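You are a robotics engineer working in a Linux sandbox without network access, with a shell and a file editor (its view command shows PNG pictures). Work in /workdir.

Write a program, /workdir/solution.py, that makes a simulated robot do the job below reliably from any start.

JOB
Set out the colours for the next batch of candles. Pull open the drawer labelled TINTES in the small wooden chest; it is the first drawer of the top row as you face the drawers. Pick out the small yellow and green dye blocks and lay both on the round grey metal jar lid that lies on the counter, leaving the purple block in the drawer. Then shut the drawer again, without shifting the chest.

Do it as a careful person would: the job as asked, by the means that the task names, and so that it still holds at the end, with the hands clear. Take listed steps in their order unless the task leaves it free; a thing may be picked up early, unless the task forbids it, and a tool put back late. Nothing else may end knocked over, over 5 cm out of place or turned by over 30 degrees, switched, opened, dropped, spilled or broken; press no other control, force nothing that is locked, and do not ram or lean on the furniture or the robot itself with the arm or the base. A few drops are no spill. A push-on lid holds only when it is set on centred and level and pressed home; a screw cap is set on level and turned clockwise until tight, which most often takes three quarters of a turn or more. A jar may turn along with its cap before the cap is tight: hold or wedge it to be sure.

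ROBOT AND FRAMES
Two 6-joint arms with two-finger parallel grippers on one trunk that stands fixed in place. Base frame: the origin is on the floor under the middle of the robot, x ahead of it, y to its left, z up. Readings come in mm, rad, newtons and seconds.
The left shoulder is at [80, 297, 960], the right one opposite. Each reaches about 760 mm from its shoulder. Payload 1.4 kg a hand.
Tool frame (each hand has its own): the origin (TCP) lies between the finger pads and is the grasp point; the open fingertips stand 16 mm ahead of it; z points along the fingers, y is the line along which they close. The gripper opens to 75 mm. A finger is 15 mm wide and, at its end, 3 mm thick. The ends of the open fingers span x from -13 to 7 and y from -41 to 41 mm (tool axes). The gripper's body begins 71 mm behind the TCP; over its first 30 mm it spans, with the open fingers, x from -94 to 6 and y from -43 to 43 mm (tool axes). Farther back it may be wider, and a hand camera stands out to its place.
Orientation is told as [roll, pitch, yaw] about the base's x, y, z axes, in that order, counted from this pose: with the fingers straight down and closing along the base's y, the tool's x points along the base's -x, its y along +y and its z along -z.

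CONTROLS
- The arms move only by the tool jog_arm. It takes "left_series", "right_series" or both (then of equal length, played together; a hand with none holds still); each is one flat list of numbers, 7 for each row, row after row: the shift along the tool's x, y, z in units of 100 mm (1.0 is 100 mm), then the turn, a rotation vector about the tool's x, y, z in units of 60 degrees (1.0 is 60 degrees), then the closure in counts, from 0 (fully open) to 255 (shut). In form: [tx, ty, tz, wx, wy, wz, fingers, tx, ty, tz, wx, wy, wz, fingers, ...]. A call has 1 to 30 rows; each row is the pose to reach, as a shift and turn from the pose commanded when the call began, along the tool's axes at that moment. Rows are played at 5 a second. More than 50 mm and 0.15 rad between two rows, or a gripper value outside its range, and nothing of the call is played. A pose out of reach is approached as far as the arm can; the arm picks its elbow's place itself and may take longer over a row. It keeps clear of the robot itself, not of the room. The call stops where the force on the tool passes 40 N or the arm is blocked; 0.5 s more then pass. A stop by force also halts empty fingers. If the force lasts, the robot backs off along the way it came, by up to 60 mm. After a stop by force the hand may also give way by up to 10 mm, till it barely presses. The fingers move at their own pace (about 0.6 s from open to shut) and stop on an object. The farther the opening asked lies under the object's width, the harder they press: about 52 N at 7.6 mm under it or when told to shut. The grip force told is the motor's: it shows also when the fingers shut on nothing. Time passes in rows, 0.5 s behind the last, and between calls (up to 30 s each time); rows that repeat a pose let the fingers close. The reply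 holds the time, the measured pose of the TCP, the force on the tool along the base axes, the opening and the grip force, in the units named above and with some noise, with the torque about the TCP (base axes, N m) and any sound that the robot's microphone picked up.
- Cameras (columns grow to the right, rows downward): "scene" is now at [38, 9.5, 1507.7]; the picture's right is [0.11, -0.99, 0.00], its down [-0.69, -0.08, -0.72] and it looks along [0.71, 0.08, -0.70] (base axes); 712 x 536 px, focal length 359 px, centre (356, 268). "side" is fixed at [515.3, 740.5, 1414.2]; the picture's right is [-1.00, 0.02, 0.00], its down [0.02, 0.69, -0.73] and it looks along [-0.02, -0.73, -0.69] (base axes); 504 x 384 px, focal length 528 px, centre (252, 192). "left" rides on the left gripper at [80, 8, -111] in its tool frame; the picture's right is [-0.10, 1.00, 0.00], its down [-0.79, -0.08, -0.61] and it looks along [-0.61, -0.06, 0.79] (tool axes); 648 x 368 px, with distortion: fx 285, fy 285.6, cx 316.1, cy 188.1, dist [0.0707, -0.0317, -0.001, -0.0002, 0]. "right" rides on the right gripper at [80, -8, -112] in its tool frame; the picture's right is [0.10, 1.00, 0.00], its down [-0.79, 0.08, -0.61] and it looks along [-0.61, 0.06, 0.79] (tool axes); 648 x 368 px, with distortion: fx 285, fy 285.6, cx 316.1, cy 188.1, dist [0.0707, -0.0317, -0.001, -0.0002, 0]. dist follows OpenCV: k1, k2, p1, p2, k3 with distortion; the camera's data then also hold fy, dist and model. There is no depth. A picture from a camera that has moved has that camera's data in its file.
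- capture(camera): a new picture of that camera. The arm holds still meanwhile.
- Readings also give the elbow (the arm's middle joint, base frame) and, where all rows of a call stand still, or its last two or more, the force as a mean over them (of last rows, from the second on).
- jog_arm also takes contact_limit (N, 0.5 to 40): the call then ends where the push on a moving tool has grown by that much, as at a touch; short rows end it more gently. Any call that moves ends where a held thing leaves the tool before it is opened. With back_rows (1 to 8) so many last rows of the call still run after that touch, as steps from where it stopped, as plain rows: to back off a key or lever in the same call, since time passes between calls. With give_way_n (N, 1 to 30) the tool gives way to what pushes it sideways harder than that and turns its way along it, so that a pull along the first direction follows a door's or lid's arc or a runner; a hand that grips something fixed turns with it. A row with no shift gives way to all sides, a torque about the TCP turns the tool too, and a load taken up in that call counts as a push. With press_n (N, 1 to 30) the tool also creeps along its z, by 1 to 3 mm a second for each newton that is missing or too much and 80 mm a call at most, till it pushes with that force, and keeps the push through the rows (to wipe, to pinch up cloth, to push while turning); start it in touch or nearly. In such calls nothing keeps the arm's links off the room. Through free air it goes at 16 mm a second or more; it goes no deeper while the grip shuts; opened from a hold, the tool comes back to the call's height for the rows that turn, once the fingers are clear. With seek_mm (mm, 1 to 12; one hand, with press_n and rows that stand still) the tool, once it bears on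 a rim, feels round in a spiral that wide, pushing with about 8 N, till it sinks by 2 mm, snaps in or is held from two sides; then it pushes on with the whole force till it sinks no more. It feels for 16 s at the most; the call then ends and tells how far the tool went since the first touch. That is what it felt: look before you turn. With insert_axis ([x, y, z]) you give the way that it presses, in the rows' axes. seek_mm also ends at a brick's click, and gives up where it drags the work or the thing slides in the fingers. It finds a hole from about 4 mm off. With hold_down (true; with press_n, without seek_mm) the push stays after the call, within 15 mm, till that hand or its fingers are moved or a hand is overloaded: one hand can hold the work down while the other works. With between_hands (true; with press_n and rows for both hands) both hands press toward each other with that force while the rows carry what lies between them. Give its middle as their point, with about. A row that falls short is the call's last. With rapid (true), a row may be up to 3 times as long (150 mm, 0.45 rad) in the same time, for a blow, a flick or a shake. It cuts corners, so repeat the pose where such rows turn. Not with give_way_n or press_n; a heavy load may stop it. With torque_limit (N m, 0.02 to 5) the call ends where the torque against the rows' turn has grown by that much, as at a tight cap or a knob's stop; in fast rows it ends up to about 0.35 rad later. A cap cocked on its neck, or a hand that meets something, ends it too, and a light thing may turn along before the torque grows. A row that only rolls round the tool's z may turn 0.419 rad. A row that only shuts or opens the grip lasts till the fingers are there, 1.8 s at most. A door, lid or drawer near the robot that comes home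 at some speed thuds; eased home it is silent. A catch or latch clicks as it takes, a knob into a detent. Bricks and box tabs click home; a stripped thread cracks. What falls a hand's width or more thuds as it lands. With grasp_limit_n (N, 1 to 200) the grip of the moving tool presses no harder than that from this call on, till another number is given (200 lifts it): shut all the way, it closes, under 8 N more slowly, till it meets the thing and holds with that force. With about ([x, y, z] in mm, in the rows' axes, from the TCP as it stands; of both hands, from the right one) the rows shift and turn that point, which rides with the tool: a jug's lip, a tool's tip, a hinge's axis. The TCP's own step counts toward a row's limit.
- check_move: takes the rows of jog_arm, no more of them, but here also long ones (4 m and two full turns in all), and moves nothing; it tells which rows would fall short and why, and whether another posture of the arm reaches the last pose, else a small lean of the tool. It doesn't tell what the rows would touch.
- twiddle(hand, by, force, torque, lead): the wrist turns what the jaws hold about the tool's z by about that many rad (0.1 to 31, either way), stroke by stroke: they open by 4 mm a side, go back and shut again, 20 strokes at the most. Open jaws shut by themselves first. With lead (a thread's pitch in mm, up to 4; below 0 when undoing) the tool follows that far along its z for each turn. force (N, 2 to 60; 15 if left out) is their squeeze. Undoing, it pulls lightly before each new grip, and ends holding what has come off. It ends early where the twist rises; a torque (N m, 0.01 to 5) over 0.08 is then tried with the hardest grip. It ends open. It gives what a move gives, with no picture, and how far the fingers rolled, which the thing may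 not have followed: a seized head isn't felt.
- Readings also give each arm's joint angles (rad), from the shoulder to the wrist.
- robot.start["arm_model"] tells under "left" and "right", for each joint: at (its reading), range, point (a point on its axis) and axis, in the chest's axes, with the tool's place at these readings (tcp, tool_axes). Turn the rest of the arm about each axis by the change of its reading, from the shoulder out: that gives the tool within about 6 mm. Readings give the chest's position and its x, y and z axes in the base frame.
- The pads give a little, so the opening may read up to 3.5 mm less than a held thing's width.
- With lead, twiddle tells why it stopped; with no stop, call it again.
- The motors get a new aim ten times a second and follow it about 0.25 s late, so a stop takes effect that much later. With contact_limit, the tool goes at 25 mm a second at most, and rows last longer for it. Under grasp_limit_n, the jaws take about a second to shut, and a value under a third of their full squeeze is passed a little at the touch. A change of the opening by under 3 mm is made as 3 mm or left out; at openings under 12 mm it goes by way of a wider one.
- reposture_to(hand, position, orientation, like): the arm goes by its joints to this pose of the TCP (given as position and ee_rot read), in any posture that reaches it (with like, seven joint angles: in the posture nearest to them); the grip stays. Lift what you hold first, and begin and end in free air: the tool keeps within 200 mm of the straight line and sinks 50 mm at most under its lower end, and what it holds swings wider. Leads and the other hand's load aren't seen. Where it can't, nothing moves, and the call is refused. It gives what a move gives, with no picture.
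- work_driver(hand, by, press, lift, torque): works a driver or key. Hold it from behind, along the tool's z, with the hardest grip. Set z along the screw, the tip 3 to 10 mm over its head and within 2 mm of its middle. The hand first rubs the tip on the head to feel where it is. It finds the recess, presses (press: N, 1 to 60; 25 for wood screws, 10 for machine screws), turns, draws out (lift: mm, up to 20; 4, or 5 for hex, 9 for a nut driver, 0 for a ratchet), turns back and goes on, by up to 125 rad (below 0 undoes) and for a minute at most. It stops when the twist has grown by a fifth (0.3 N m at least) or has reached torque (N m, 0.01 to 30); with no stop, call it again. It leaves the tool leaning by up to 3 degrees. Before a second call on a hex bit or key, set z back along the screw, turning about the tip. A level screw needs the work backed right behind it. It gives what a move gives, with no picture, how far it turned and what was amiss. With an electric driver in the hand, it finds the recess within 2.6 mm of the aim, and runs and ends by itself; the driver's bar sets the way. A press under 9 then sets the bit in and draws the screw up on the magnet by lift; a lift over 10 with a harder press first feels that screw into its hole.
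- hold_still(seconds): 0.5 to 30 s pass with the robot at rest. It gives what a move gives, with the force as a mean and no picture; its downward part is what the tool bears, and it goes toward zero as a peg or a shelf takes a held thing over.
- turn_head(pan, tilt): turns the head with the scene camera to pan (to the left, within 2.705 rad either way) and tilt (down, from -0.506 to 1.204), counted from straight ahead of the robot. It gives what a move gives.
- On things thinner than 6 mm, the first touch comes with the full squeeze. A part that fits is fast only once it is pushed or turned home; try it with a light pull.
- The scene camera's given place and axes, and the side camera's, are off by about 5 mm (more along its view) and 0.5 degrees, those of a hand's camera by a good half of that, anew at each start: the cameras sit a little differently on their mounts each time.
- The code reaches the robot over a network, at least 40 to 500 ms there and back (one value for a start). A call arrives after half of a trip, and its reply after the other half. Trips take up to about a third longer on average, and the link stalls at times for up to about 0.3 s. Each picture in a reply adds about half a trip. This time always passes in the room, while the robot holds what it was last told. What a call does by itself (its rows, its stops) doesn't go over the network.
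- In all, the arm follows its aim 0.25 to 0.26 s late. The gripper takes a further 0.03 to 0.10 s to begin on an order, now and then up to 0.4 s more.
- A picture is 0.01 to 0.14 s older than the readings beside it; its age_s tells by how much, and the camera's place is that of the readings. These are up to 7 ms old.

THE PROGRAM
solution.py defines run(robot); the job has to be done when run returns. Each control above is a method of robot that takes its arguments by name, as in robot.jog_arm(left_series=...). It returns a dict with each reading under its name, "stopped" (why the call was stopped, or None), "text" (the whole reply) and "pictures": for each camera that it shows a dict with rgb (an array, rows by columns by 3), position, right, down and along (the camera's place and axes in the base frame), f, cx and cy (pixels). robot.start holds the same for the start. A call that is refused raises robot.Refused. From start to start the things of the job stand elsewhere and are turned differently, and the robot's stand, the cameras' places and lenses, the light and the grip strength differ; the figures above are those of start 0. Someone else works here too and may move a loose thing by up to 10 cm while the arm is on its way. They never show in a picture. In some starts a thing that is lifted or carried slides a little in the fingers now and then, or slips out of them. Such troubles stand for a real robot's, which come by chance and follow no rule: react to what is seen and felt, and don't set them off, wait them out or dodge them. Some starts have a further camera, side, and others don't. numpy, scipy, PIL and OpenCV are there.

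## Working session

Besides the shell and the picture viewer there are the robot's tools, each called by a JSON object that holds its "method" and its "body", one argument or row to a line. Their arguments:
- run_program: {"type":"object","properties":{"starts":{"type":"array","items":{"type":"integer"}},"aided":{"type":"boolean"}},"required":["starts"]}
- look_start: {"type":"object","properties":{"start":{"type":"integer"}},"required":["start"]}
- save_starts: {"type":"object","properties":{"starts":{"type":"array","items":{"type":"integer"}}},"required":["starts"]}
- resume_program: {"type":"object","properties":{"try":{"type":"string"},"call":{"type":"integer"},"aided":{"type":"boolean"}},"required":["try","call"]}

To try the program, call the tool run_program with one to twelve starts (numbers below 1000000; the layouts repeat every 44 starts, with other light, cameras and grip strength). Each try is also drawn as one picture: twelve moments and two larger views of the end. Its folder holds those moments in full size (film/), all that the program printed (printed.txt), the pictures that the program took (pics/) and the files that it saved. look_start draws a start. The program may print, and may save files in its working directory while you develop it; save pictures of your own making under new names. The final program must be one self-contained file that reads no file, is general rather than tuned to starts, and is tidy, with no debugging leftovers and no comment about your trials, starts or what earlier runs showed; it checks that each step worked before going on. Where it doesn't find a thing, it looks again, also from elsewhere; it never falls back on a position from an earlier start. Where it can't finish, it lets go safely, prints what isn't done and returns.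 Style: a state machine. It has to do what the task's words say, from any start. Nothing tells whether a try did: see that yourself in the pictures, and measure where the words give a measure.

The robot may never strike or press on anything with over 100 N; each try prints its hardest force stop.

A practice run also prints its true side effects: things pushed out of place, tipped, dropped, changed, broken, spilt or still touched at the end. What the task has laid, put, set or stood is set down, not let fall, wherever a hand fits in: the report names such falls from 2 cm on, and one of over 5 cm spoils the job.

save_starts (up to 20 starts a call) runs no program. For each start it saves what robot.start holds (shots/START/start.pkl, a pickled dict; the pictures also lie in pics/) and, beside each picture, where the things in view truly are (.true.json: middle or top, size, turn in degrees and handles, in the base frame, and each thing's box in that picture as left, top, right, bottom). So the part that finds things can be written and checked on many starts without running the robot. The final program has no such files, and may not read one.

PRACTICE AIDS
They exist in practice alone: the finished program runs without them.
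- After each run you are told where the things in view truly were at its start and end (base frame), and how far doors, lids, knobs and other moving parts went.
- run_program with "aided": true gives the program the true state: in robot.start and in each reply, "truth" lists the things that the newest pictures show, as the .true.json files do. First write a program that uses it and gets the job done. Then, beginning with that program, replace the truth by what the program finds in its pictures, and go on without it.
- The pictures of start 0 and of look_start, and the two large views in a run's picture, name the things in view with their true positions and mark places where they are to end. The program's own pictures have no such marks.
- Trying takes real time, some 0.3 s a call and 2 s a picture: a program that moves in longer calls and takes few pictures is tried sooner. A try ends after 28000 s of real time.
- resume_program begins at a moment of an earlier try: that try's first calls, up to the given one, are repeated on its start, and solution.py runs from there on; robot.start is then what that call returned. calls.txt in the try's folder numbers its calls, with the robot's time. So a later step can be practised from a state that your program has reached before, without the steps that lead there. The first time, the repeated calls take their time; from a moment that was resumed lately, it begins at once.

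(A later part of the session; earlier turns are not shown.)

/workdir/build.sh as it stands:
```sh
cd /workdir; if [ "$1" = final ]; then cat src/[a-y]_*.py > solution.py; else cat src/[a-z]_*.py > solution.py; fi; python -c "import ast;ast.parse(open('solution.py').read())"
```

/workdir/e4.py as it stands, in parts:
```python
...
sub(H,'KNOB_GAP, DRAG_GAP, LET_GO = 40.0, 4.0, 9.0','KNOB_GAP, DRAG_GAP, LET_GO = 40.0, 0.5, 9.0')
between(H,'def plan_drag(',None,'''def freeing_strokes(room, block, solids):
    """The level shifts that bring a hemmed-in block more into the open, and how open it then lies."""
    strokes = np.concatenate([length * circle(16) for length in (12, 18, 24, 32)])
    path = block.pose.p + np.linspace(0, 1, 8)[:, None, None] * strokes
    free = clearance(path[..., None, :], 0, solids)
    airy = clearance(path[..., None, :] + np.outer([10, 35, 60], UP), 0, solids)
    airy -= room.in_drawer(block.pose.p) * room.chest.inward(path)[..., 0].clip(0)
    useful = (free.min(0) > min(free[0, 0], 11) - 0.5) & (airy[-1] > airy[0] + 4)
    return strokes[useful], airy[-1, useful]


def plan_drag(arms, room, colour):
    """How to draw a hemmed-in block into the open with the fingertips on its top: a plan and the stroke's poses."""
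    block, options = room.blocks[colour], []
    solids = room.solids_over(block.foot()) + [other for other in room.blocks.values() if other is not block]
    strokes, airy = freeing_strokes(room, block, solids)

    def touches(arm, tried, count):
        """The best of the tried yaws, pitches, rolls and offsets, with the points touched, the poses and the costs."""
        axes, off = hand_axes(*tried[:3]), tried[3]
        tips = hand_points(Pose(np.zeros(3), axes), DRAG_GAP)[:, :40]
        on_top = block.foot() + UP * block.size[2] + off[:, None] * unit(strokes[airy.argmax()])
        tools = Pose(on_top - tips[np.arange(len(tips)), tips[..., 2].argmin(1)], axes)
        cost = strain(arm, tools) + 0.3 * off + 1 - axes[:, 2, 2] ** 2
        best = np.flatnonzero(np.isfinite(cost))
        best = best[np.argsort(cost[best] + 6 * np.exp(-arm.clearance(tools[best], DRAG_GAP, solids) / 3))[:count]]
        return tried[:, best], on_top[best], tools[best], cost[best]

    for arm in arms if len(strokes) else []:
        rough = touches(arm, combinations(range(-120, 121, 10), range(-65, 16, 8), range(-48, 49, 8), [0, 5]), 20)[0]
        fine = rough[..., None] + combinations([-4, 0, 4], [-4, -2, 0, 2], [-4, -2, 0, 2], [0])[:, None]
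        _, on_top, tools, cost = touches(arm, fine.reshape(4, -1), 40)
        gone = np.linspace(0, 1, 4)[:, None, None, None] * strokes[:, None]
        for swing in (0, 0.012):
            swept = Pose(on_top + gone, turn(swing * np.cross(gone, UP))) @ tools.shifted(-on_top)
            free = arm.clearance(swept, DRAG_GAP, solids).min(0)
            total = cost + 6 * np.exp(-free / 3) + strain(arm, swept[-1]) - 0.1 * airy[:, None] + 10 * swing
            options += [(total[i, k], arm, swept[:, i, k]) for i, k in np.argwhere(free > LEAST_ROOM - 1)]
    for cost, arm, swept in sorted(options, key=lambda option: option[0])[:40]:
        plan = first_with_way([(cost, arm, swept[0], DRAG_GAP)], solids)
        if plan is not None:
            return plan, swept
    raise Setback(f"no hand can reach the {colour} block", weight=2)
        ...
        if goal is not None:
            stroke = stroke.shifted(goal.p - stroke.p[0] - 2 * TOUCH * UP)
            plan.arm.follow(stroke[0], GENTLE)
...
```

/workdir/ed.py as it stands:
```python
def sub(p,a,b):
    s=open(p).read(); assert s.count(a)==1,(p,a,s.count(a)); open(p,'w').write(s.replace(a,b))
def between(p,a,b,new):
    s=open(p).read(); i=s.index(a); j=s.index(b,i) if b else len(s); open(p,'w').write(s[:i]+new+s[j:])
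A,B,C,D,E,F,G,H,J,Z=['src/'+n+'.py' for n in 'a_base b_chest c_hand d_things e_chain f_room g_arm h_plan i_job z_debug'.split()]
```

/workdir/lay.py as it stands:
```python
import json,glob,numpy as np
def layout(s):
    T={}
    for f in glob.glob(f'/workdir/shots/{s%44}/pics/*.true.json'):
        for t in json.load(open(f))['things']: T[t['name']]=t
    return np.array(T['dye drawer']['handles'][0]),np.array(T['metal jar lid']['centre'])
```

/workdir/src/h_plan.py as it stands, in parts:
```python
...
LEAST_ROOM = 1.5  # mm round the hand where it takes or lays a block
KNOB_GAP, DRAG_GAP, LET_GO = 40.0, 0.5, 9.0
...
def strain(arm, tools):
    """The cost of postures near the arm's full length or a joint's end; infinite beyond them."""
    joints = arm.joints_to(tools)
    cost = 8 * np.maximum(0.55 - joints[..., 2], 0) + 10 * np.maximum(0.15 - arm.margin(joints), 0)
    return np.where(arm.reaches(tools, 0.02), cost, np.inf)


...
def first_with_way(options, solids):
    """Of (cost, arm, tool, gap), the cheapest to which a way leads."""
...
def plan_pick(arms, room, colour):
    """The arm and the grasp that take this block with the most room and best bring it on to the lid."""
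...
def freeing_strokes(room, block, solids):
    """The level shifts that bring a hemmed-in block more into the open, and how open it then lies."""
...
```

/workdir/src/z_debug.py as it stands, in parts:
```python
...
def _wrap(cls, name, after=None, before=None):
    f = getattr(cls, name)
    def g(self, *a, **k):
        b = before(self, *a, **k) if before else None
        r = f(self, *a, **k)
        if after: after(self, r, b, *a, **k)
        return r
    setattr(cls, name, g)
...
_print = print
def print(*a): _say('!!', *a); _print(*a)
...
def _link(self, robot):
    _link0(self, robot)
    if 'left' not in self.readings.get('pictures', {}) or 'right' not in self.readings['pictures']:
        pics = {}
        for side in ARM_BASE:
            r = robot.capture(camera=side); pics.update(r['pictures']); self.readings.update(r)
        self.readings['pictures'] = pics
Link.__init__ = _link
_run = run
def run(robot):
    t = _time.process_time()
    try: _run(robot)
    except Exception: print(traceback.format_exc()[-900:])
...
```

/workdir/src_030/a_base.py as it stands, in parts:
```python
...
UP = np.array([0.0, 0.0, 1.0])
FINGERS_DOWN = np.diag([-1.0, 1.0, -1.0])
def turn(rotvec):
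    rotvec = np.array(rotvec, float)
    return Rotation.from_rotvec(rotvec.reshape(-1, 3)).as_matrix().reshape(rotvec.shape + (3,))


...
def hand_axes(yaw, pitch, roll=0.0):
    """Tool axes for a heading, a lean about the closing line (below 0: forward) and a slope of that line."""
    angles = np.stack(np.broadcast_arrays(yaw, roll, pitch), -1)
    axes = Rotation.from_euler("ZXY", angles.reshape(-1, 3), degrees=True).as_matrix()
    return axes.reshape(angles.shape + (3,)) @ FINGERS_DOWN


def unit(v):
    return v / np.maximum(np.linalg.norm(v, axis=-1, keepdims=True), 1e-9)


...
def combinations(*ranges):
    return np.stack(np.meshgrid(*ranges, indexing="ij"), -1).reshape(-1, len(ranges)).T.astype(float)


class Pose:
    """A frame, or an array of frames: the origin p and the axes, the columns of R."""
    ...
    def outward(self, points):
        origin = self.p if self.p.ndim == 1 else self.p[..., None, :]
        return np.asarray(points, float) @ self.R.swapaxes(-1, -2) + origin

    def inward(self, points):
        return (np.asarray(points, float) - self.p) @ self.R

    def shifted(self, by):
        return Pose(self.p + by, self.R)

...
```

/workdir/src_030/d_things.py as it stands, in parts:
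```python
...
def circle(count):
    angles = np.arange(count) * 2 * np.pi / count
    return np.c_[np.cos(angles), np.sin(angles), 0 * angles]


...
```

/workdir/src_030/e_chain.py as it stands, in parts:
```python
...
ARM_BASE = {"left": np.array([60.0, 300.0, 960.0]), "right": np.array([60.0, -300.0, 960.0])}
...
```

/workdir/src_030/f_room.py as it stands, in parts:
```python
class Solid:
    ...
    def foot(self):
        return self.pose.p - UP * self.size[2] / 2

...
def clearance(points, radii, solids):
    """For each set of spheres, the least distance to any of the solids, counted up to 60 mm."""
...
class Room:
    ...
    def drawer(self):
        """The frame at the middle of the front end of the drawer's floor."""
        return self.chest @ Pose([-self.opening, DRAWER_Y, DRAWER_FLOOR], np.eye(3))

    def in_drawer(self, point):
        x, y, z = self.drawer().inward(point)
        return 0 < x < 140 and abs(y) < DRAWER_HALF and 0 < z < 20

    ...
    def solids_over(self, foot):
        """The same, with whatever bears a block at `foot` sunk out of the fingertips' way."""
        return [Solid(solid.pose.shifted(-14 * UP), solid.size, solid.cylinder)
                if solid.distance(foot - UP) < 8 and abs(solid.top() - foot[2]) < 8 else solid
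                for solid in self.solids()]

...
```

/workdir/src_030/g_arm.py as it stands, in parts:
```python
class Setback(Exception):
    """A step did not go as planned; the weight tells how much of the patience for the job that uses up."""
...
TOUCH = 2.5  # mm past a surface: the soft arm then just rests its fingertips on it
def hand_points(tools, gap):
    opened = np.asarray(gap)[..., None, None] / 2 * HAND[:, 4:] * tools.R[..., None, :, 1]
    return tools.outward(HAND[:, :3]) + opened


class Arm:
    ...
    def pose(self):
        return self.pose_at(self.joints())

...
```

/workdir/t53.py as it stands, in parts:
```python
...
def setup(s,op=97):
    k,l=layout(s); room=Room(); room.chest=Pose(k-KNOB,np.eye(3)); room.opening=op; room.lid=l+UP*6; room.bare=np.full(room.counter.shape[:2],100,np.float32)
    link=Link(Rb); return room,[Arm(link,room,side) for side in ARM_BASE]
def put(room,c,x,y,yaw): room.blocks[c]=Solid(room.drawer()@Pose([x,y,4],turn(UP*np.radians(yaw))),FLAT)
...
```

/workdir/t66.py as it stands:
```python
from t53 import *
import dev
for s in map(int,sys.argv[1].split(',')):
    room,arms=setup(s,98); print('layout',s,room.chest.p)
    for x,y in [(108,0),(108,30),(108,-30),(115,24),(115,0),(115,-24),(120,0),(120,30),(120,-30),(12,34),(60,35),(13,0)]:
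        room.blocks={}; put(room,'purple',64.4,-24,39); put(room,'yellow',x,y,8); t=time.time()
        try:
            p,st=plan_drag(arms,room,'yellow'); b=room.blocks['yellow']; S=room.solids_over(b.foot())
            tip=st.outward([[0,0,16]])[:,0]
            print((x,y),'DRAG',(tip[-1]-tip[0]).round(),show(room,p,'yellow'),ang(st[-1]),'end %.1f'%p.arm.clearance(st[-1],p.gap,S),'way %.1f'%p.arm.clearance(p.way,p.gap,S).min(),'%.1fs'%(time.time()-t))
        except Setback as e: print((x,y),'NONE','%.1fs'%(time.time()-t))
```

```bash
cd /workdir && cat > e5.py <<'EOF'
from ed import *
sub(H,'range(-48, 49, 8), [0, 5]), 20)[0]','range(-48, 49, 8), [-4, -1, 2]), 20)[0]')
sub(H,'''        rough = touches(arm, combinations(range(-120, 121, 10), range(-65, 16, 8), range(-48, 49, 8), [-4, -1, 2]), 20)[0]
        fine = rough[..., None] + combinations([-4, 0, 4], [-4, -2, 0, 2], [-4, -2, 0, 2], [0])[:, None]
''','''        fine = touches(arm, rough, 20)[0][..., None] + combinations([-4, 0, 4], *[[-4, -2, 0, 2]] * 2, [0])[:, None]
''')
sub(H,'''    for arm in arms if len(strokes) else []:
''','''    rough = combinations(range(-120, 121, 10), range(-65, 16, 8), range(-48, 49, 8), [-4, -1, 2])
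    for arm in arms if len(strokes) else []:
''')
sub(H,'np.argwhere(free > LEAST_ROOM - 1)]','np.argwhere(free > 0)]')
sub(H,'+ 0.3 * off + 1 - axes','+ 0.4 * off + 1 - axes')
sub(Z,'''        pics = {}
''','''        pics = {}; self.cmd = {}
        for side in ARM_BASE:
            q = dict(self.readings); r = robot.reposture_to(hand=side, position=list(q[side + '_position']), orientation=list(q[side + '_ee_rot'])); self.readings.update(r)
            self.cmd[side] = Pose(q[side + '_position'], Rotation.from_euler("xyz", q[side + '_ee_rot']).as_matrix() @ FINGERS_DOWN)
''')
sub(Z,'''Link.__init__ = _link
''','''Link.__init__ = _link
def _arm(self, r, b, link, room, side):
    if hasattr(link, 'cmd'): self.command = link.cmd[side]
_wrap(Arm, '__init__', _arm)
''')
EOF
python3 e5.py; sed -i "s/print((x,y),'DRAG',/print((x,y),'DRAG','tip %.0f'%(tip[0]-b.pose.p)[0],/" t66.py; python3 t66.py 23,17; sh build.sh
```

```text
layout 23 [ 321.   -180.33  720.  ]
(108, 0) DRAG tip 5 [-28.  12.   0.] r c-1.9 (80 -29 -40) g0 free 5.4 (78 -34 -18) end 12.2 way 4.2 4.3s
(108, 30) DRAG tip 5 [-28. -11.  -1.] r c-0.2 (60 -59 -28) g0 free 2.7 (66 -41 -14) end 9.1 way 1.6 3.1s
(108, -30) DRAG tip 5 [-21.  21.  -2.] l c0.2 (-60 -61 26) g0 free 3.1 (-69 -39 19) end 9.9 way 1.6 2.9s
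(115, 24) DRAG tip 6 [-31.   0.  -1.] l c1.1 (-70 -27 46) g0 free 1.7 (-75 -19 25) end 5.0 way 0.5 4.4s
(115, 0) DRAG tip 2 [-30.   0.  -1.] l c-0.1 (-76 -33 42) g0 free 5.2 (-79 -27 21) end 14.9 way 3.0 5.2s
(115, -24) DRAG tip 4 [-28.  11.  -1.] l c-0.1 (-70 -53 38) g0 free 3.5 (-78 -37 21) end 11.3 way 3.2 3.6s
(120, 0) DRAG tip 2 [-30.   0.  -1.] l c1.6 (-74 -35 44) g0 free 3.0 (-78 -29 23) end 11.8 way 1.9 24.9s
(120, 30) DRAG tip -0 [-31.   0.  -1.] l c4.8 (-90 -7 42) g0 free 0.9 (-90 -7 20) end 6.0 way 0.9 5.3s
(120, -30) DRAG tip 1 [-30.   0.  -0.] l c1.6 (-74 -53 40) g0 free 3.1 (-77 -47 19) end 4.9 way 1.8 5.0s
(12, 34) DRAG tip -1 [ 23. -23.   0.] l c0.1 (-90 -7 -20) g0 free 3.4 (-90 -7 -20) end 4.0 way 3.4 3.0s
(60, 35) DRAG tip 4 [ -9. -22.   0.] l c-2.5 (-90 -1 0) g0 free 3.4 (-90 -1 0) end 6.4 way 3.4 4.1s
(13, 0) DRAG tip 2 [24.  0.  2.] l c-2.5 (-0 -1 0) g0 free 3.7 (-0 -18 0) end 13.2 way 3.7 3.8s
layout 17 [ 677.   -180.33  720.  ]
(108, 0) DRAG tip 5 [-21.  21.   1.] r c-1.2 (80 -29 -40) g0 free 5.4 (73 -42 -21) end 6.8 way 4.2 2.9s
(108, 30) DRAG tip 3 [-21.  -9.  -1.] r c0.9 (64 -57 -28) g0 free 4.2 (69 -44 -16) end 8.4 way 3.1 2.2s
(108, -30) DRAG tip 3 [-12.  28.   2.] r c2.3 (80 -15 -40) g0 free 2.8 (69 -36 -26) end 7.2 way 2.8 2.0s
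(115, 24) DRAG tip 5 [-30.   0.  -1.] r c1.8 (60 -59 -34) g0 free 1.3 (65 -48 -14) end 6.0 way 0.2 6.5s
(115, 0) DRAG tip 5 [-28.  12.  -0.] r c0.7 (70 -39 -42) g0 free 2.5 (69 -40 -20) end 8.9 way 2.2 4.2s
(115, -24) DRAG tip 3 [-22.  22.   1.] r c2.6 (76 -21 -44) g0 free 2.6 (69 -33 -24) end 8.0 way 2.6 2.3s
(120, 0) NONE 25.4s
(120, 30) DRAG tip -1 [-30.   0.  -1.] r c5.2 (60 -59 -34) g0 free 0.9 (65 -48 -14) end 3.0 way 0.0 7.7s
(120, -30) DRAG tip 0 [-21.  21.   1.] r c6.1 (70 -23 -46) g0 free 0.8 (64 -33 -26) end 5.2 way 0.8 2.2s
(12, 34) NONE 1.6s
(60, 35) DRAG tip 6 [  9. -21.   2.] r c-0.9 (-66 -7 30) g0 free 2.1 (-57 -26 28) end 2.1 way 2.1 3.0s
(13, 0) NONE 2.9s
```

{"method": "resume_program", "body": {
  "try": "030_start1035",
  "call": 55
}}

```text
start 1035: the program ran to its end; ended at 556 s after 181 calls; force stops 0; side effects: none; picture: runs/032_start1035/film.png
truly, at the start (base frame, mm): dye drawer middle [375.0, -73.0, 830.0], slid to 0.0 (shut 0.0, open 100.0); metal jar lid middle [382.0, 230.0, 726.0], turned 116.0 degrees; wick drawer middle [375.0, -180.0, 830.0], slid to 0.0 (shut 0.0, open 100.0); small drawer chest middle [396.0, -180.0, 801.0], turned -90.0 degrees; clip drawer middle [375.0, -73.0, 753.0], slid to 0.0 (shut 0.0, open 100.0); cork drawer middle [375.0, -180.0, 753.0], slid to 0.0 (shut 0.0, open 100.0); tag drawer middle [375.0, -287.0, 830.0], slid to 0.0 (shut 0.0, open 100.0); sundries drawer middle [375.0, -287.0, 753.0], slid to 0.0 (shut 0.0, open 100.0); flat brush middle [604.0, 329.0, 757.0], turned -170.0 degrees
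truly, at the end (base frame, mm): dye drawer middle [375.0, -73.0, 830.0], slid to -0.0 (shut 0.0, open 100.0); wax dye block middle [366.0, 231.0, 736.0], turned 90.0 degrees; metal jar lid middle [382.0, 230.0, 726.0], turned 116.0 degrees; wax dye block middle [395.0, 230.0, 736.0], turned -30.0 degrees; tag drawer middle [375.0, -287.0, 830.0], slid to 0.0 (shut 0.0, open 100.0); sundries drawer middle [375.0, -287.0, 753.0], slid to 0.0 (shut 0.0, open 100.0); wick drawer middle [375.0, -180.0, 830.0], slid to 0.0 (shut 0.0, open 100.0); small drawer chest middle [396.0, -180.0, 801.0], turned -90.0 degrees; black hot plate dial middle [541.0, 525.0, 786.0], turned to 0.0 degrees (shut 0.0, open 180.0); cork drawer middle [375.0, -180.0, 753.0], slid to 0.0 (shut 0.0, open 100.0); cork stopper middle [406.0, -192.0, 742.0], turned -90.0 degrees; flat brush middle [604.0, 329.0, 757.0], turned -170.0 degrees; wax dye block middle [386.0, -97.0, 814.0], turned -50.0 degrees; rounded board middle [430.0, 665.0, 736.0], turned -93.0 degrees; melting pot middle [670.0, 525.0, 896.0], turned -105.0 degrees
truly, parts that move: dye drawer slides from 0 (shut) to 100 (open) mm: 0 at the start, 0 to 100 on the way, -0 at the end; wick drawer slides from 0 (shut) to 100 (open) mm: 0 at the start, 0 to 0 on the way, 0 at the end; clip drawer slides from 0 (shut) to 100 (open) mm: 0 at the start, 0 to 0 on the way, 0 at the end; cork drawer slides from 0 (shut) to 100 (open) mm: 0 at the start, 0 to 0 on the way, 0 at the end; tag drawer slides from 0 (shut) to 100 (open) mm: 0 at the start, 0 to 0 on the way, 0 at the end; sundries drawer slides from 0 (shut) to 100 (open) mm: 0 at the start, 0 to 0 on the way, 0 at the end; black hot plate dial turns from 0 (shut) to 180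 (open) degrees: 0 at the start, 0 to 0 on the way, 0 at the end
Done: the yellow and the green block lie on the lid, and the drawer is shut.
FT FB FB PB DRAG FB PB DRAG FB PB DRAG FB PB DRAG FB PB DRAG FB PB DRAG FB PB LB FB FB SD CJ | calls 177 pics 57 cpu 90
```

```bash
cd /workdir && R=$(ls -d runs/032*) && grep "==\|plan_\|fit_block yellow \[\|follow miss" $R/events.txt | cut -c1-130 | sed -n '3,60p'
```

```text
== find_block yellow call 11 t 146.6
     fit_block yellow [340.2 -48.3 814. ] yaw 0 h 8 fill 0.43
     fit_block yellow [339.7 -48.3 814. ] yaw 0 h 8 fill 0.74
== pick_block yellow call 16 t 160.9
  plan_pick None
== free_block yellow call 16 t 160.9
  plan_drag left c0.9 [333.5 -50.4 832.1] (-70 -27 46) stroke (array([-26. ,   0. ,   2.8]), '(-75 -19 25)')
    follow miss [ 0.3  1.1 -0.8] calls 1
    follow miss [-0.2  0.9  0.2] calls 1
    follow miss [ 1.9 -3.1  3.4] calls 1
    follow miss [ 0.7 -1.7  3.2] calls 1
    follow miss [ 0.7 -0.7  0.2] calls 2
    follow miss [-0.2 -0.2 -0.6] calls 1
== find_block yellow call 34 t 207.7
     fit_block yellow [339.8 -48.8 814. ] yaw 0 h 8 fill 0.80
== pick_block yellow call 38 t 219.7
  plan_pick None
== free_block yellow call 38 t 219.7
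  plan_drag left c1.1 [333.6 -50.9 832.1] (-70 -27 46) stroke (array([-26. ,   0. ,   2.8]), '(-75 -19 25)')
    follow miss [-0.2 -0.2  0.3] calls 1
    follow miss [-0.7  0.4  0.9] calls 1
    follow miss [ 1.3 -3.9  3.8] calls 1
    follow miss [ 0.4 -1.3  3. ] calls 1
    follow miss [ 1.2 -0.1  0.3] calls 2
    follow miss [ 0.1  0.9 -0.5] calls 1
== find_block yellow call 54 t 265.8
     fit_block yellow [338.7 -48.8 814. ] yaw 3 h 8 fill 0.65
== pick_block yellow call 57 t 274.9
  plan_pick None
== free_block yellow call 57 t 274.9
  plan_drag left c0.4 [330.1 -51.2 832.5] (-74 -23 44) stroke (array([-25.9,   0. ,   2.5]), '(-78 -17 23)')
    follow miss [ 0.3 -0.8  0.4] calls 1
    follow miss [-0.8  0.2  0.1] calls 1
    follow miss [0.7 1.2 0.1] calls 1
    follow miss [ 1.1 -1.4  3.7] calls 1
    follow miss [ 0.9 -0.6  0.4] calls 2
    follow miss [ 0.3 -0.2  0.3] calls 1
== find_block yellow call 72 t 317.2
     fit_block yellow [338.5 -49.8 814. ] yaw 0 h 8 fill 0.70
== pick_block yellow call 76 t 329.1
  plan_pick None
== free_block yellow call 76 t 329.1
  plan_drag left c0.5 [330.5 -52.3 832.8] (-80 -19 42) stroke (array([-25.8,   0. ,   2.3]), '(-82 -15 20)')
    follow miss [ 0.8  0.9 -0.4] calls 1
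    follow miss [ 0.4  0.9 -0.5] calls 1
    follow miss [0.2 0.  0.7] calls 1
    follow miss [ 1.1 -2.5  3.2] calls 1
    follow miss [ 0.8  0.2 -1.6] calls 2
    follow miss [ 0.7 -0.9  0.2] calls 1
== find_block yellow call 92 t 375.4
     fit_block yellow [330.  -49.2 814. ] yaw 3 h 8 fill 0.64
== pick_block yellow call 94 t 381.2
  plan_pick None
== free_block yellow call 94 t 381.2
  plan_drag left c-2.2 [325.8 -50.7 833.3] (-84 -15 38) stroke (array([-23.7,  -9.8,   2.1]), '(-81 -21 17)')
    follow miss [-0.1  0.1  0. ] calls 1
    follow miss [0.7 0.5 0.4] calls 1
    follow miss [-0.   0.7 -0.6] calls 1
```

```bash
cd /workdir && cat > e6.py <<'EOF'
from ed import *
between(H,'def freeing_strokes(',None,'''def freeing_strokes(room, block, solids):
    """The level shifts that bring a hemmed-in block more into the open, and how open it then lies."""
    strokes = np.concatenate([length * circle(16) for length in (12, 18, 24, 32)])
    path = block.pose.p + np.linspace(0, 1, 8)[:, None, None] * strokes
    free = clearance(path[..., None, :], 0, solids)
    airy = clearance(path[..., None, :] + np.outer([10, 35, 60], UP), 0, solids)
    airy -= room.in_drawer(block.pose.p) * room.chest.inward(path)[..., 0].clip(0)
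    useful = (free.min(0) > min(free[0, 0], 11) - 0.5) & (airy[-1] > airy[0] + 4)
    return strokes[useful], airy[-1, useful]


def plan_drag(arms, room, colour):
    """How to draw a hemmed-in block into the open with the fingertips on its top: a plan and the stroke's poses."""
    block, options = room.blocks[colour], []
    solids = room.solids_over(block.foot()) + [other for other in room.blocks.values() if other is not block]
    strokes, airy = freeing_strokes(room, block, solids)

    def touches(arm, tried, count):
        """The best of the tried yaws, pitches, rolls and offsets, with the points touched, the poses and the costs."""
        axes, off = hand_axes(*tried[:3]), tried[3]
        tips = hand_points(Pose(np.zeros(3), axes), DRAG_GAP)[:, :40]
        on_top = block.foot() + UP * block.size[2] + off[:, None] * unit(strokes[airy.argmax()])
        tools = Pose(on_top - tips[np.arange(len(tips)), tips[..., 2].argmin(1)], axes)
        cost = strain(arm, tools) + 0.3 * off + 1 - axes[:, 2, 2] ** 2
        best = np.flatnonzero(np.isfinite(cost))
        best = best[np.argsort(cost[best] + 10 * np.exp(-arm.clearance(tools[best], DRAG_GAP, solids) / 3))[:count]]
        return tried[:, best], on_top[best], tools[best], cost[best]

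    rough = combinations(range(-120, 121, 10), range(-65, 16, 8), range(-48, 49, 8), [-4, -1, 2])
    gone = np.linspace(0, 1, 4)[:, None, None, None] * np.tile(strokes, (2, 1))[:, None]
    swing = np.repeat([0, 0.012], len(strokes))[:, None]  # rad for each mm: the hand stays behind its fingertips
    for arm in arms if len(strokes) else []:
        fine = touches(arm, rough, 20)[0][..., None] + combinations([-4, 0, 4], *[[-4, -2, 0, 2]] * 2, [0])[:, None]
        _, on_top, tools, cost = touches(arm, np.unique(fine.reshape(4, -1), axis=1), 20)
        swept = Pose(on_top + gone, turn(swing[..., None] * np.cross(gone, UP))) @ tools.shifted(-on_top)
        free = arm.clearance(swept, DRAG_GAP, solids).min(0)
        cost = cost + np.where(free > 0, 10 * np.exp(-free / 3), np.inf) + strain(arm, swept[-1])
        cost += 10 * swing - 0.1 * np.tile(airy, 2)[:, None]
        options += [(cost[i, k], arm, swept[:, i, k]) for k, i in enumerate(cost.argmin(0))]
    for cost, arm, swept in sorted(options, key=lambda option: option[0]):
        plan = first_with_way([(cost, arm, swept[0], DRAG_GAP)], solids)
        if plan is not None:
            return plan, swept
    raise Setback(f"no hand can reach the {colour} block", weight=2)
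''')
sub(J,'stroke.p[0] - 2 * TOUCH * UP)','stroke.p[0] - 3 * TOUCH * UP)')
EOF
python3 e6.py; python3 t66.py 23,17; sh build.sh
```

```text
layout 23 [ 321.   -180.33  720.  ]
(108, 0) DRAG tip 5 [-28.  12.   0.] r c-0.8 (80 -29 -40) g0 free 5.4 (78 -34 -18) end 12.2 way 4.2 3.1s
(108, 30) DRAG tip 3 [-28. -11.  -1.] r c1.1 (64 -57 -28) g0 free 4.2 (70 -40 -12) end 10.7 way 2.8 2.7s
(108, -30) DRAG tip 2 [-21.  21.  -2.] l c1.4 (-70 -55 30) g0 free 4.7 (-79 -34 19) end 12.2 way 3.3 2.4s
(115, 24) DRAG tip 0 [-31.   0.  -1.] l c2.6 (-76 -21 42) g0 free 3.8 (-79 -15 21) end 6.8 way 3.4 2.5s
(115, 0) DRAG tip 2 [-30.   0.  -1.] l c0.7 (-76 -33 42) g0 free 5.2 (-79 -27 21) end 14.9 way 3.0 2.7s
(115, -24) DRAG tip 1 [-28.  11.  -1.] l c1.3 (-74 -49 38) g0 free 4.8 (-81 -35 20) end 11.3 way 4.4 2.4s
(120, 0) DRAG tip 2 [-30.   0.  -1.] l c3.1 (-74 -35 44) g0 free 3.0 (-78 -29 23) end 11.8 way 1.9 3.8s
(120, 30) DRAG tip -0 [-31.   0.  -1.] l c7.6 (-90 -7 42) g0 free 0.9 (-90 -7 20) end 6.0 way 0.9 3.2s
(120, -30) DRAG tip 1 [-30.   0.  -0.] l c3.2 (-74 -53 40) g0 free 3.1 (-77 -47 19) end 4.9 way 1.8 2.3s
(12, 34) DRAG tip -1 [ 22. -22.   1.] l c1.1 (-86 -3 -26) g0 free 3.6 (-91 -20 -11) end 14.4 way 3.6 2.1s
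(60, 35) DRAG tip 3 [ -9. -22.   1.] l c-1.7 (-90 -1 0) g0 free 6.2 (-91 -16 -6) end 12.5 way 6.2 2.5s
(13, 0) DRAG tip 5 [24.  0.  2.] l c-1.1 (-0 -3 0) g0 free 5.1 (-0 -20 0) end 13.9 way 5.1 2.4s
layout 17 [ 677.   -180.33  720.  ]
(108, 0) DRAG tip 5 [-21.  21.   1.] r c-0.2 (80 -29 -40) g0 free 5.4 (73 -42 -21) end 6.8 way 4.2 1.7s
(108, 30) DRAG tip 3 [-21.  -9.  -1.] r c2.0 (64 -57 -28) g0 free 4.2 (69 -44 -16) end 8.4 way 3.1 1.4s
(108, -30) DRAG tip 1 [-12.  28.   1.] r c3.1 (80 -15 -38) g0 free 4.7 (69 -35 -24) end 7.9 way 4.7 1.4s
(115, 24) DRAG tip -1 [-30.   0.  -1.] r c4.5 (64 -55 -32) g0 free 2.9 (68 -45 -12) end 8.7 way 1.6 3.2s
(115, 0) DRAG tip 2 [-21.   9.   0.] r c1.7 (76 -33 -42) g0 free 5.2 (74 -36 -26) end 7.9 way 3.0 2.0s
(115, -24) DRAG tip 3 [-22.  22.   1.] r c4.4 (76 -21 -44) g0 free 2.6 (69 -33 -24) end 8.0 way 2.6 1.6s
(120, 0) DRAG tip -1 [-28.  12.  -0.] r c3.9 (70 -39 -42) g0 free 3.4 (69 -40 -20) end 8.2 way 1.8 4.8s
(120, 30) DRAG tip -1 [-30.   0.  -1.] r c8.0 (60 -59 -34) g0 free 0.9 (65 -48 -14) end 3.0 way 0.0 3.5s
(120, -30) DRAG tip 0 [-21.  21.   1.] r c9.0 (70 -23 -46) g0 free 0.8 (64 -33 -26) end 5.2 way 0.8 1.7s
(12, 34) NONE 1.2s
(60, 35) DRAG tip 5 [  9. -21.   0.] r c0.4 (-6 -27 32) g0 free 4.8 (-3 -35 17) end 14.2 way 4.8 2.1s
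(13, 0) NONE 1.8s
```

{"method": "resume_program", "body": {
  "try": "030_start1035",
  "call": 55
}}

```text
start 1035: the program ran to its end; ended at 416 s after 133 calls; force stops 0; side effects: none; picture: runs/033_start1035/film.png
truly, at the start (base frame, mm): dye drawer middle [375.0, -73.0, 830.0], slid to 0.0 (shut 0.0, open 100.0); metal jar lid middle [382.0, 230.0, 726.0], turned 116.0 degrees; wick drawer middle [375.0, -180.0, 830.0], slid to 0.0 (shut 0.0, open 100.0); small drawer chest middle [396.0, -180.0, 801.0], turned -90.0 degrees; clip drawer middle [375.0, -73.0, 753.0], slid to 0.0 (shut 0.0, open 100.0); cork drawer middle [375.0, -180.0, 753.0], slid to 0.0 (shut 0.0, open 100.0); tag drawer middle [375.0, -287.0, 830.0], slid to 0.0 (shut 0.0, open 100.0); sundries drawer middle [375.0, -287.0, 753.0], slid to 0.0 (shut 0.0, open 100.0); flat brush middle [604.0, 329.0, 757.0], turned -170.0 degrees
truly, at the end (base frame, mm): dye drawer middle [375.0, -73.0, 830.0], slid to -0.0 (shut 0.0, open 100.0); wax dye block middle [366.0, 225.0, 736.0], turned 111.0 degrees; metal jar lid middle [382.0, 230.0, 726.0], turned 116.0 degrees; wax dye block middle [395.0, 230.0, 736.0], turned -30.0 degrees; tag drawer middle [375.0, -287.0, 830.0], slid to 0.0 (shut 0.0, open 100.0); sundries drawer middle [375.0, -287.0, 753.0], slid to 0.0 (shut 0.0, open 100.0); wick drawer middle [375.0, -180.0, 830.0], slid to 0.0 (shut 0.0, open 100.0); small drawer chest middle [396.0, -180.0, 801.0], turned -90.0 degrees; black hot plate dial middle [541.0, 525.0, 786.0], turned to 0.0 degrees (shut 0.0, open 180.0); cork drawer middle [375.0, -180.0, 753.0], slid to 0.0 (shut 0.0, open 100.0); cork stopper middle [406.0, -192.0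, 742.0], turned -90.0 degrees; flat brush middle [604.0, 329.0, 757.0], turned -170.0 degrees; wax dye block middle [386.0, -97.0, 814.0], turned -50.0 degrees; rounded board middle [430.0, 665.0, 736.0], turned -93.0 degrees; melting pot middle [670.0, 525.0, 896.0], turned -105.0 degrees
truly, parts that move: dye drawer slides from 0 (shut) to 100 (open) mm: 0 at the start, 0 to 99.6 on the way, -0 at the end; wick drawer slides from 0 (shut) to 100 (open) mm: 0 at the start, 0 to 0 on the way, 0 at the end; clip drawer slides from 0 (shut) to 100 (open) mm: 0 at the start, 0 to 0 on the way, 0 at the end; cork drawer slides from 0 (shut) to 100 (open) mm: 0 at the start, 0 to 0 on the way, 0 at the end; tag drawer slides from 0 (shut) to 100 (open) mm: 0 at the start, 0 to 0 on the way, 0 at the end; sundries drawer slides from 0 (shut) to 100 (open) mm: 0 at the start, 0 to 0 on the way, 0 at the end; black hot plate dial turns from 0 (shut) to 180 (open) degrees: 0 at the start, 0 to 0 on the way, 0 at the end
Done: the yellow and the green block lie on the lid, and the drawer is shut.
FT FB FB PB DRAG FB PB DRAG FB PB DRAG FB PB LB FB FB SD CJ | calls 129 pics 43 cpu 50
```

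```bash
cd /workdir && R=$(ls -d runs/033*) && grep "plan_\|fit_block yellow \[\|follow miss" $R/events.txt | cut -c1-130 | sed -n '2,44p'
```

```text
     fit_block yellow [340.2 -48.3 814. ] yaw 0 h 8 fill 0.74
  plan_pick None
  plan_drag right c2.7 [329.1 -53.7 831.9] (64 -53 -34) stroke (array([-26.1,   0. ,   2.4]), '(68 -43 -14)')
    follow miss [-0.6 -0.1 -2.2] calls 1
    follow miss [ 0.4 -1.  -1.1] calls 1
    follow miss [ 0.2 -0.3 -0.3] calls 1
    follow miss [3.7 3.7 6.8] calls 1
    follow miss [1.6 0.6 2.2] calls 2
    follow miss [0.5 0.1 1.3] calls 1
     fit_block yellow [340.2 -47.3 814. ] yaw 87 h 8 fill 0.70
  plan_pick None
  plan_drag left c3.0 [329.2 -49.8 832.8] (-76 -21 42) stroke (array([-25.8,   0. ,   2.3]), '(-79 -15 21)')
    follow miss [0.3 0.9 0.2] calls 1
    follow miss [-0.5  0.7  0.6] calls 1
    follow miss [-0.7  1.6 -1.1] calls 1
    follow miss [ 1.4 -2.3  5.6] calls 1
    follow miss [ 1.  -0.2  0.5] calls 2
    follow miss [ 0.2  0.  -0.7] calls 1
     fit_block yellow [327.8 -48.2 814. ] yaw 87 h 8 fill 0.70
  plan_pick None
  plan_drag left c-1.6 [323.6 -49.6 833.4] (-80 -17 38) stroke (array([-23.7,  -9.8,   2. ]), '(-78 -22 16)')
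    follow miss [ 0.3  0.3 -0.5] calls 1
    follow miss [-0.5  0.4  0. ] calls 1
    follow miss [-0.2  0.8  0.2] calls 1
    follow miss [0.6 0.1 5.9] calls 1
    follow miss [ 4.7 -3.2  5.9] calls 2
    follow miss [-0.1 -0.3 -0.1] calls 1
     fit_block yellow [309.2 -59.1 814. ] yaw 84 h 8 fill 0.69
  plan_pick left c5.0 [306.4 -63.  827.7] (-171 0 -4) g31 n16
    follow miss [-0.2  0.2  0.5] calls 1
    follow miss [-1.3 -0.2  1.4] calls 1
    follow miss [-1.2  1.3 -0.9] calls 1
    follow miss [-1.2  0.7  1.9] calls 1
    follow miss [-0.4 -0.3 -0.6] calls 1
  plan_laying left c1.1 [375.5 224.3 747.3] (20 -5 0) g23 n11
    follow miss [-1.1  0.2 -0.6] calls 1
    follow miss [-1.6  1.2  0.8] calls 1
    follow miss [ 0.4 -0.4 -0. ] calls 1
     fit_block yellow [367.  227.3 732.2] yaw 21 h 8 fill 0.83
  plan_knob left c1.8 [194.4 -71.5 835. ] (-0 -35 -0) g40 n37
    follow miss [-1.6 -0.8  0.3] calls 1
    follow miss [0.5 0.  0.8] calls 1
    follow miss [-0.6  0.9 -0.5] calls 1
```

```bash
cd /workdir && cat > t67.py <<'EOF'
from t53 import *
rng=np.random.default_rng(int(sys.argv[1]))
for s in range(int(sys.argv[1]),44,2):
    room,arms=setup(s,98); out=[]
    for _ in range(7):
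        while True:
            x,y,a=rng.uniform(15,120),rng.uniform(-33,33),rng.uniform(0,90)
            if np.hypot(x-64.4,y+24)>20 and np.hypot(x-53,y)>20: break
        room.blocks={}; put(room,'purple',64.4,-24,39); put(room,'yellow',x,y,a)
        try:
            if plan_pick(arms,room,'yellow'): out.append('P')
            else: plan_drag(arms,room,'yellow'); out.append('D(%.0f,%.0f)'%(x,y))
        except Setback as e: out.append('NONE(%.0f,%.0f,%.0f)'%(x,y,a))
    print(s,room.chest.p[:2].round(),' '.join(out),flush=True)
EOF
(OMP_NUM_THREADS=1 timeout 560 python3 t67.py 0 > /tmp/c0.txt &  OMP_NUM_THREADS=1 timeout 560 python3 t67.py 1 > /tmp/c1.txt; wait); cat /tmp/c0.txt /tmp/c1.txt | grep NONE; cat /tmp/c?.txt | tr ' ' '\n' | grep -o "^[PDN]" | sort | uniq -c
```

```text
17 [ 677. -180.] NONE(20,-21,17) D(115,20) D(104,29) D(27,-9) P D(108,-12) D(102,-29)
29 [ 620. -130.] P P P NONE(32,-15,38) P P D(26,-7)
    124 D
      2 N
    182 P
```

```bash
cd /workdir && cat > mk_test.py <<'EOF'
import sys
s='''
_pick, _strokes, _TODO = plan_pick, freeing_strokes, {"green": 3, "yellow": 3}
_TARGET = %s
def plan_pick(arms, room, colour):
    if _TODO[colour] and room.in_drawer(room.blocks[colour].pose.p) and np.linalg.norm(room.drawer().inward(room.blocks[colour].pose.p)[:2] - _TARGET[colour]) > 5: return None
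    _TODO[colour] = 0
    _print(colour[0], room.drawer().inward(room.blocks[colour].pose.p)[:2].round(), end=' ')
    return _pick(arms, room, colour)
def freeing_strokes(room, block, solids):
    colour = next(c for c, b in room.blocks.items() if b is block)
    if not _TODO[colour]: return _strokes(room, block, solids)
    _TODO[colour] -= 1
    stroke = (room.drawer().outward(np.r_[_TARGET[colour], 4]) - block.pose.p) * [1.15, 1.15, 0]
    return np.outer([1, .85, .7, .5], stroke), np.array([90., 60, 30, 0])
'''%sys.argv[1]
open('src/z_test.py','w').write('\n\n'+s)
EOF
python3 mk_test.py '{"green": (14, 10), "yellow": (104, 26)}'; sh build.sh
```

```text
(no output)
```

{"method": "run_program", "body": {
  "starts": [0,3,12]
}}

```text
start 0: the program ran to its end; ended at 638 s after 329 calls; force stops 0; side effects: none; picture: runs/034_start0/film.png
truly, at the start (base frame, mm): dye drawer middle [599.0, 111.0, 830.0], slid to 0.0 (shut 0.0, open 100.0); metal jar lid middle [718.0, 278.0, 726.0], turned -162.0 degrees; wick drawer middle [599.0, 4.0, 830.0], slid to 0.0 (shut 0.0, open 100.0); tag drawer middle [599.0, -103.0, 830.0], slid to 0.0 (shut 0.0, open 100.0); clip drawer middle [599.0, 111.0, 753.0], slid to 0.0 (shut 0.0, open 100.0); cork drawer middle [599.0, 4.0, 753.0], slid to 0.0 (shut 0.0, open 100.0); small drawer chest middle [620.0, 4.0, 801.0], turned -90.0 degrees; sundries drawer middle [599.0, -103.0, 753.0], slid to 0.0 (shut 0.0, open 100.0); flat brush middle [654.0, 380.0, 757.0], turned -170.0 degrees
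truly, at the end (base frame, mm): dye drawer middle [599.0, 111.0, 830.0], slid to 0.2 (shut 0.0, open 100.0); wax dye block middle [736.0, 278.0, 736.0], turned -179.0 degrees; metal jar lid middle [718.0, 278.0, 726.0], turned -162.0 degrees; wax dye block middle [706.0, 278.0, 736.0], turned -106.0 degrees; flat brush middle [654.0, 380.0, 757.0], turned -170.0 degrees
truly, parts that move: dye drawer slides from 0 (shut) to 100 (open) mm: 0 at the start, 0 to 100 on the way, 0.2 at the end; wick drawer slides from 0 (shut) to 100 (open) mm: 0 at the start, 0 to 0 on the way, 0 at the end; tag drawer slides from 0 (shut) to 100 (open) mm: 0 at the start, 0 to 0 on the way, 0 at the end; clip drawer slides from 0 (shut) to 100 (open) mm: 0 at the start, 0 to 0 on the way, 0 at the end; cork drawer slides from 0 (shut) to 100 (open) mm: 0 at the start, 0 to 0 on the way, 0 at the end; sundries drawer slides from 0 (shut) to 100 (open) mm: 0 at the start, 0 to 0 on the way, 0 at the end; black hot plate dial turns from 0 (shut) to 180 (open) degrees: 0 at the start, 0 to 0 on the way, 0 at the end
g [22.  8.] Setback: something holds the left arm back
Setback: the left hand does not get where it should
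y [62. 25.] Done: the yellow and the green block lie on the lid, and the drawer is shut.
FT OD FB PB DRAG FB PB DRAG FB PB DRAG FB PB LB FB FB PB DRAG FB R FT OD FB PB DRAG FB PB DRAG R FT OD FB PB LB FB FB SD CJ | calls 329 pics 93 cpu 87

start 3: the program ran to its end; ended at 534 s after 243 calls; force stops 0; side effects: none; picture: runs/034_start3/film.png
truly, at the start (base frame, mm): dye drawer middle [617.0, -73.0, 830.0], slid to 0.0 (shut 0.0, open 100.0); metal jar lid middle [567.0, 184.0, 726.0], turned -37.0 degrees; flat brush middle [604.0, 330.0, 757.0], turned -170.0 degrees; tag drawer middle [617.0, -287.0, 830.0], slid to 0.0 (shut 0.0, open 100.0); sundries drawer middle [617.0, -287.0, 753.0], slid to 0.0 (shut 0.0, open 100.0); clip drawer middle [617.0, -73.0, 753.0], slid to 0.0 (shut 0.0, open 100.0); black hot plate dial middle [541.0, 525.0, 786.0], turned to 0.0 degrees (shut 0.0, open 180.0); long plywood board middle [645.0, -725.0, 729.0], turned -93.0 degrees
truly, at the end (base frame, mm): dye drawer middle [617.0, -73.0, 830.0], slid to 0.2 (shut 0.0, open 100.0); wax dye block middle [554.0, 179.0, 736.0], turned 151.0 degrees; metal jar lid middle [566.0, 184.0, 726.0], turned -36.0 degrees; wax dye block middle [569.0, 203.0, 736.0], turned 11.0 degrees; black hot plate dial middle [541.0, 525.0, 786.0], turned to 0.0 degrees (shut 0.0, open 180.0); flat brush middle [604.0, 330.0, 757.0], turned -170.0 degrees; tag drawer middle [617.0, -287.0, 830.0], slid to 0.0 (shut 0.0, open 100.0); rounded board middle [430.0, 665.0, 736.0], turned -93.0 degrees; melting pot middle [670.0, 525.0, 896.0], turned -105.0 degrees; sundries drawer middle [617.0, -287.0, 753.0], slid to 0.0 (shut 0.0, open 100.0); wick drawer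 middle [617.0, -180.0, 830.0], slid to 0.0 (shut 0.0, open 100.0)
truly, parts that move: dye drawer slides from 0 (shut) to 100 (open) mm: 0 at the start, 0 to 100 on the way, 0.2 at the end; tag drawer slides from 0 (shut) to 100 (open) mm: 0 at the start, 0 to 0 on the way, 0 at the end; sundries drawer slides from 0 (shut) to 100 (open) mm: 0 at the start, 0 to 0 on the way, 0 at the end; clip drawer slides from 0 (shut) to 100 (open) mm: 0 at the start, 0 to 0 on the way, 0 at the end; black hot plate dial turns from 0 (shut) to 180 (open) degrees: 0 at the start, 0 to 0 on the way, 0 at the end; wick drawer slides from 0 (shut) to 100 (open) mm: 0 at the start, 0 to 0 on the way, 0 at the end; cork drawer slides from 0 (shut) to 100 (open) mm: 0 at the start, 0 to 0 on the way, 0 at the end
g [22. 10.] g [-56. 159.] y [104.  28.] y [91. 22.] y [-38. 165.] Done: the yellow and the green block lie on the lid, and the drawer is shut.
FT OD FB PB DRAG FB PB DRAG FB PB DRAG FB PB LB FB PB LB FB FB PB DRAG FB PB DRAG FB PB LB FB PB LB FB FB SD CJ | calls 243 pics 71 cpu 73

start 12: the program ran to its end; ended at 644 s after 283 calls; force stops 0; side effects: none; picture: runs/034_start12/film.png
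truly, at the start (base frame, mm): dye drawer middle [550.0, -73.0, 830.0], slid to 0.0 (shut 0.0, open 100.0); metal jar lid middle [457.0, 93.0, 726.0], turned -21.0 degrees; wick drawer middle [550.0, -180.0, 830.0], slid to 0.0 (shut 0.0, open 100.0); tag drawer middle [550.0, -287.0, 830.0], slid to 0.0 (shut 0.0, open 100.0); small drawer chest middle [571.0, -180.0, 801.0], turned -90.0 degrees; cork drawer middle [550.0, -180.0, 753.0], slid to 0.0 (shut 0.0, open 100.0); sundries drawer middle [550.0, -287.0, 753.0], slid to 0.0 (shut 0.0, open 100.0); clip drawer middle [550.0, -73.0, 753.0], slid to 0.0 (shut 0.0, open 100.0)
truly, at the end (base frame, mm): dye drawer middle [550.0, -73.0, 830.0], slid to 0.7 (shut 0.0, open 100.0); wax dye block middle [469.0, 84.0, 736.0], turned 143.0 degrees; metal jar lid middle [457.0, 93.0, 726.0], turned -21.0 degrees; wax dye block middle [445.0, 100.0, 736.0], turned -49.0 degrees; tag drawer middle [550.0, -288.0, 830.0], slid to 0.0 (shut 0.0, open 100.0); sundries drawer middle [550.0, -288.0, 753.0], slid to 0.0 (shut 0.0, open 100.0); black hot plate dial middle [591.0, 525.0, 786.0], turned to 0.0 degrees (shut 0.0, open 180.0); wick drawer middle [550.0, -180.0, 830.0], slid to 0.0 (shut 0.0, open 100.0); flat brush middle [654.0, 329.0, 757.0], turned -170.0 degrees; small drawer chest middle [571.0, -180.0, 801.0], turned -90.0 degrees; rounded board middle [480.0, 665.0, 736.0], turned -93.0 degrees; cork drawer middle [550.0, -180.0, 753.0], slid to 0.0 (shut 0.0, open 100.0); melting pot middle [720.0, 525.0, 896.0], turned -105.0 degrees; cork stopper middle [581.0, -192.0, 742.0], turned -90.0 degrees
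truly, parts that move: dye drawer slides from 0 (shut) to 100 (open) mm: 0 at the start, 0 to 100 on the way, 0.7 at the end; wick drawer slides from 0 (shut) to 100 (open) mm: 0 at the start, 0 to 0 on the way, 0 at the end; tag drawer slides from 0 (shut) to 100 (open) mm: 0 at the start, 0 to 0 on the way, 0 at the end; cork drawer slides from 0 (shut) to 100 (open) mm: 0 at the start, 0 to 0 on the way, 0 at the end; sundries drawer slides from 0 (shut) to 100 (open) mm: 0 at the start, 0 to 0 on the way, 0 at the end; clip drawer slides from 0 (shut) to 100 (open) mm: 0 at the start, 0 to 0 on the way, 0 at the end; black hot plate dial turns from 0 (shut) to 180 (open) degrees: 0 at the start, 0 to 0 on the way, 0 at the end
g [23. 10.] y [92. 30.] Setback: the drawer is not where it was seen
y [65. 31.] Done: the yellow and the green block lie on the lid, and the drawer is shut.
FT OD FB PB DRAG FB PB DRAG FB PB DRAG FB PB LB FB FB PB DRAG FB PB DRAG FB PB DRAG FB PB OD R FT OD FB PB LB FB FB SD CJ | calls 283 pics 74 cpu 81
```

```bash
cd /workdir && rm src/z_test.py && sh build.sh && grep -n "Setback" runs/034_start0/events.txt; n=$(grep -n "Setback" runs/034_start0/events.txt | head -1 | cut -d: -f1); sed -n "$((n-44)),$((n+6))p" runs/034_start0/events.txt | cut -c1-165
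```

```text
352:!! Setback: something holds the left arm back
530:!! Setback: the left hand does not get where it should
      call 126 t 272.3 l 17 rows F [ 3.2 -0.6  1.6] gap 0.0  
    follow miss [ 6.1 -3.2  9.8] calls 3
      rows l clear [16 19 21 22 21 19 20 21 23 25 25] min 16.5 at [-25.  122.5 125.5]
      call 127 t 275.8 l 11 rows F [-2.4  2.  -2.7] gap 0.0  
    follow miss [-0.6  0.1 -1.2] calls 1
== find_block yellow call 127 t 275.8
      rows l clear [26 28 29 32 37 43 51 59 60 60 60 60 60] min 25.8 at [-35.1 121.8 172.1]
      call 128 t 279.9 l 13 rows F [-3.5  4.8 -1. ] gap 0.0  
   look 129 l [-61.   86.  246.4] (-120 30 15) n 153 0.82 ride 25/55 corr [-0.6  1.3 -1.5] 0.3 deg op 99.5 
     spot yellow [468.6  98.7 810. ] 0.69
     fit_block yellow [467.6  99.7 814. ] yaw 39 h 8 fill 0.49
      rows l clear [60 60 57 50 46 46] min 46.1 at [-69.   26.3 197. ]
      call 130 t 283.4 l 6 rows F [-4.4  5.9 -1.4] gap 0.0  
   look 131 l [-69.9  24.9 198.4] (-120 15 15) n 226 0.89 ride 16/55 corr [-0.   0.4 -0.3] 0.1 deg op 99.5 
     spot yellow [468.7 100.2 810. ] 0.69
     fit_block yellow [466.7 100.7 814. ] yaw 45 h 8 fill 0.46
      rows l clear [50 59 60 60 60 60 60 60 60 60 60 60] min 50.0 at [-70.5  22.5 199.2]
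      call 132 t 288.0 l 12 rows F [ 3.  -2.9  0.6] gap 0.0  
   look 133 l [-127.5  160.7  235.7] (-120 15 0) n 206 0.87 ride 40/91 corr [-0.3 -2.7  1.3] 0.4 deg op 97.7 
     spot yellow [467.4  94.2 810. ] 0.70
     fit_block yellow [467.4  94.7 814. ] yaw 36 h 8 fill 0.47
      rows l clear [60 60 60 60 60 60 60 60 60 60 56 53] min 53.2 at [-72.   20.4 201.5]
      call 134 t 292.6 l 12 rows F [ 2.4 -2.5  0.4] gap 0.0  
   look 135 l [-71.6  23.3 197. ] (-120 15 15) n 223 0.87 ride 18/48 corr [ 1.   3.  -1.9] 0.4 deg op 97.7 
     spot yellow [469.  100.2 810. ] 0.69
     fit_block yellow [466.5 101.2 814. ] yaw 39 h 8 fill 0.48
      rows l clear [48 52 58 60 60 60 60 60 60 60 60 60 60 60 60 60 60 60] min 47.8 at [-70.8  23.1 196.9]
      call 136 t 297.6 l 18 rows F [ 8.9 -2.5  2.8] gap 0.0  
      rows l clear [60 60 60 60 60 60 60 60 60 60 60 60 60 60 60 60 60] min 60.0 at [-125.   288.   271.7]
      call 137 t 301.7 l 17 rows F [6.3 0.9 2.1] gap 0.0  
   scene True 436 0.95 [536.7  97.5 828. ] op 69.8
     lid True [729.6 262.5 732. ] 0.65 1.00
     spot yellow [799.6 338.5 720. ] 0.31
      rows l clear [60 60 60 60 60 60 60 60 60 60 60 60 60 60] min 60.0 at [-253.6  389.   279.9]
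      call 140 t 310.2 l 14 rows F [-8.  -0.5 -1.9] gap 0.0  
      rows l clear [60 60 60 60 60 60 60 60 60 52 44 37 34 32] min 32.3 at [137.9 325.3 118.8]
      call 141 t 313.7 l 14 rows F [-6.9  1.9  1.5] gap 0.0  
   look 142 l [135.9 326.1 123.6] (-100 30 30) n 0 0.00 ride 0/0 corr [0. 0. 0.] 0.0 deg op 69.8 UNSURE
     spot yellow [733.6 342.5 720. ] 0.07
     spot yellow [827.6 552.5 720. ] 0.65
      rows l clear [39 48 59 60 60 60 60 60 60 60 60 60 60] min 39.0 at [135.2 331.3 114.9]
      call 143 t 318.5 l 13 rows F [-10.6  -9.1   3.4] gap 0.0  
      rows l clear [60 60 60 60 60 60 60 60] min 60.0 at [147.4 527.7  95.2]
      call 144 t 320.8 l 8 rows F [-1.9 -1.   0.3] gap 0.0  
!! Setback: something holds the left arm back
== recover yellow call 144 t 320.8
== find_things yellow call 144 t 320.8
      rows l clear [60 60 60 60 60 60 60 60 60 60 60 60 60 60] min 60.0 at [160.2 487.1 105.7]
      call 145 t 324.4 l 14 rows F [ 0.2 -1.3 -0.6] gap 0.0  
      rows l clear [60 60 60 60 60 60 60 60 60 60 60 60 60] min 60.0 at [-75.1 454.7 219.4]
      call 146 t 327.6 l 13 rows F [4.5 0.4 0.8] gap 0.0  
```

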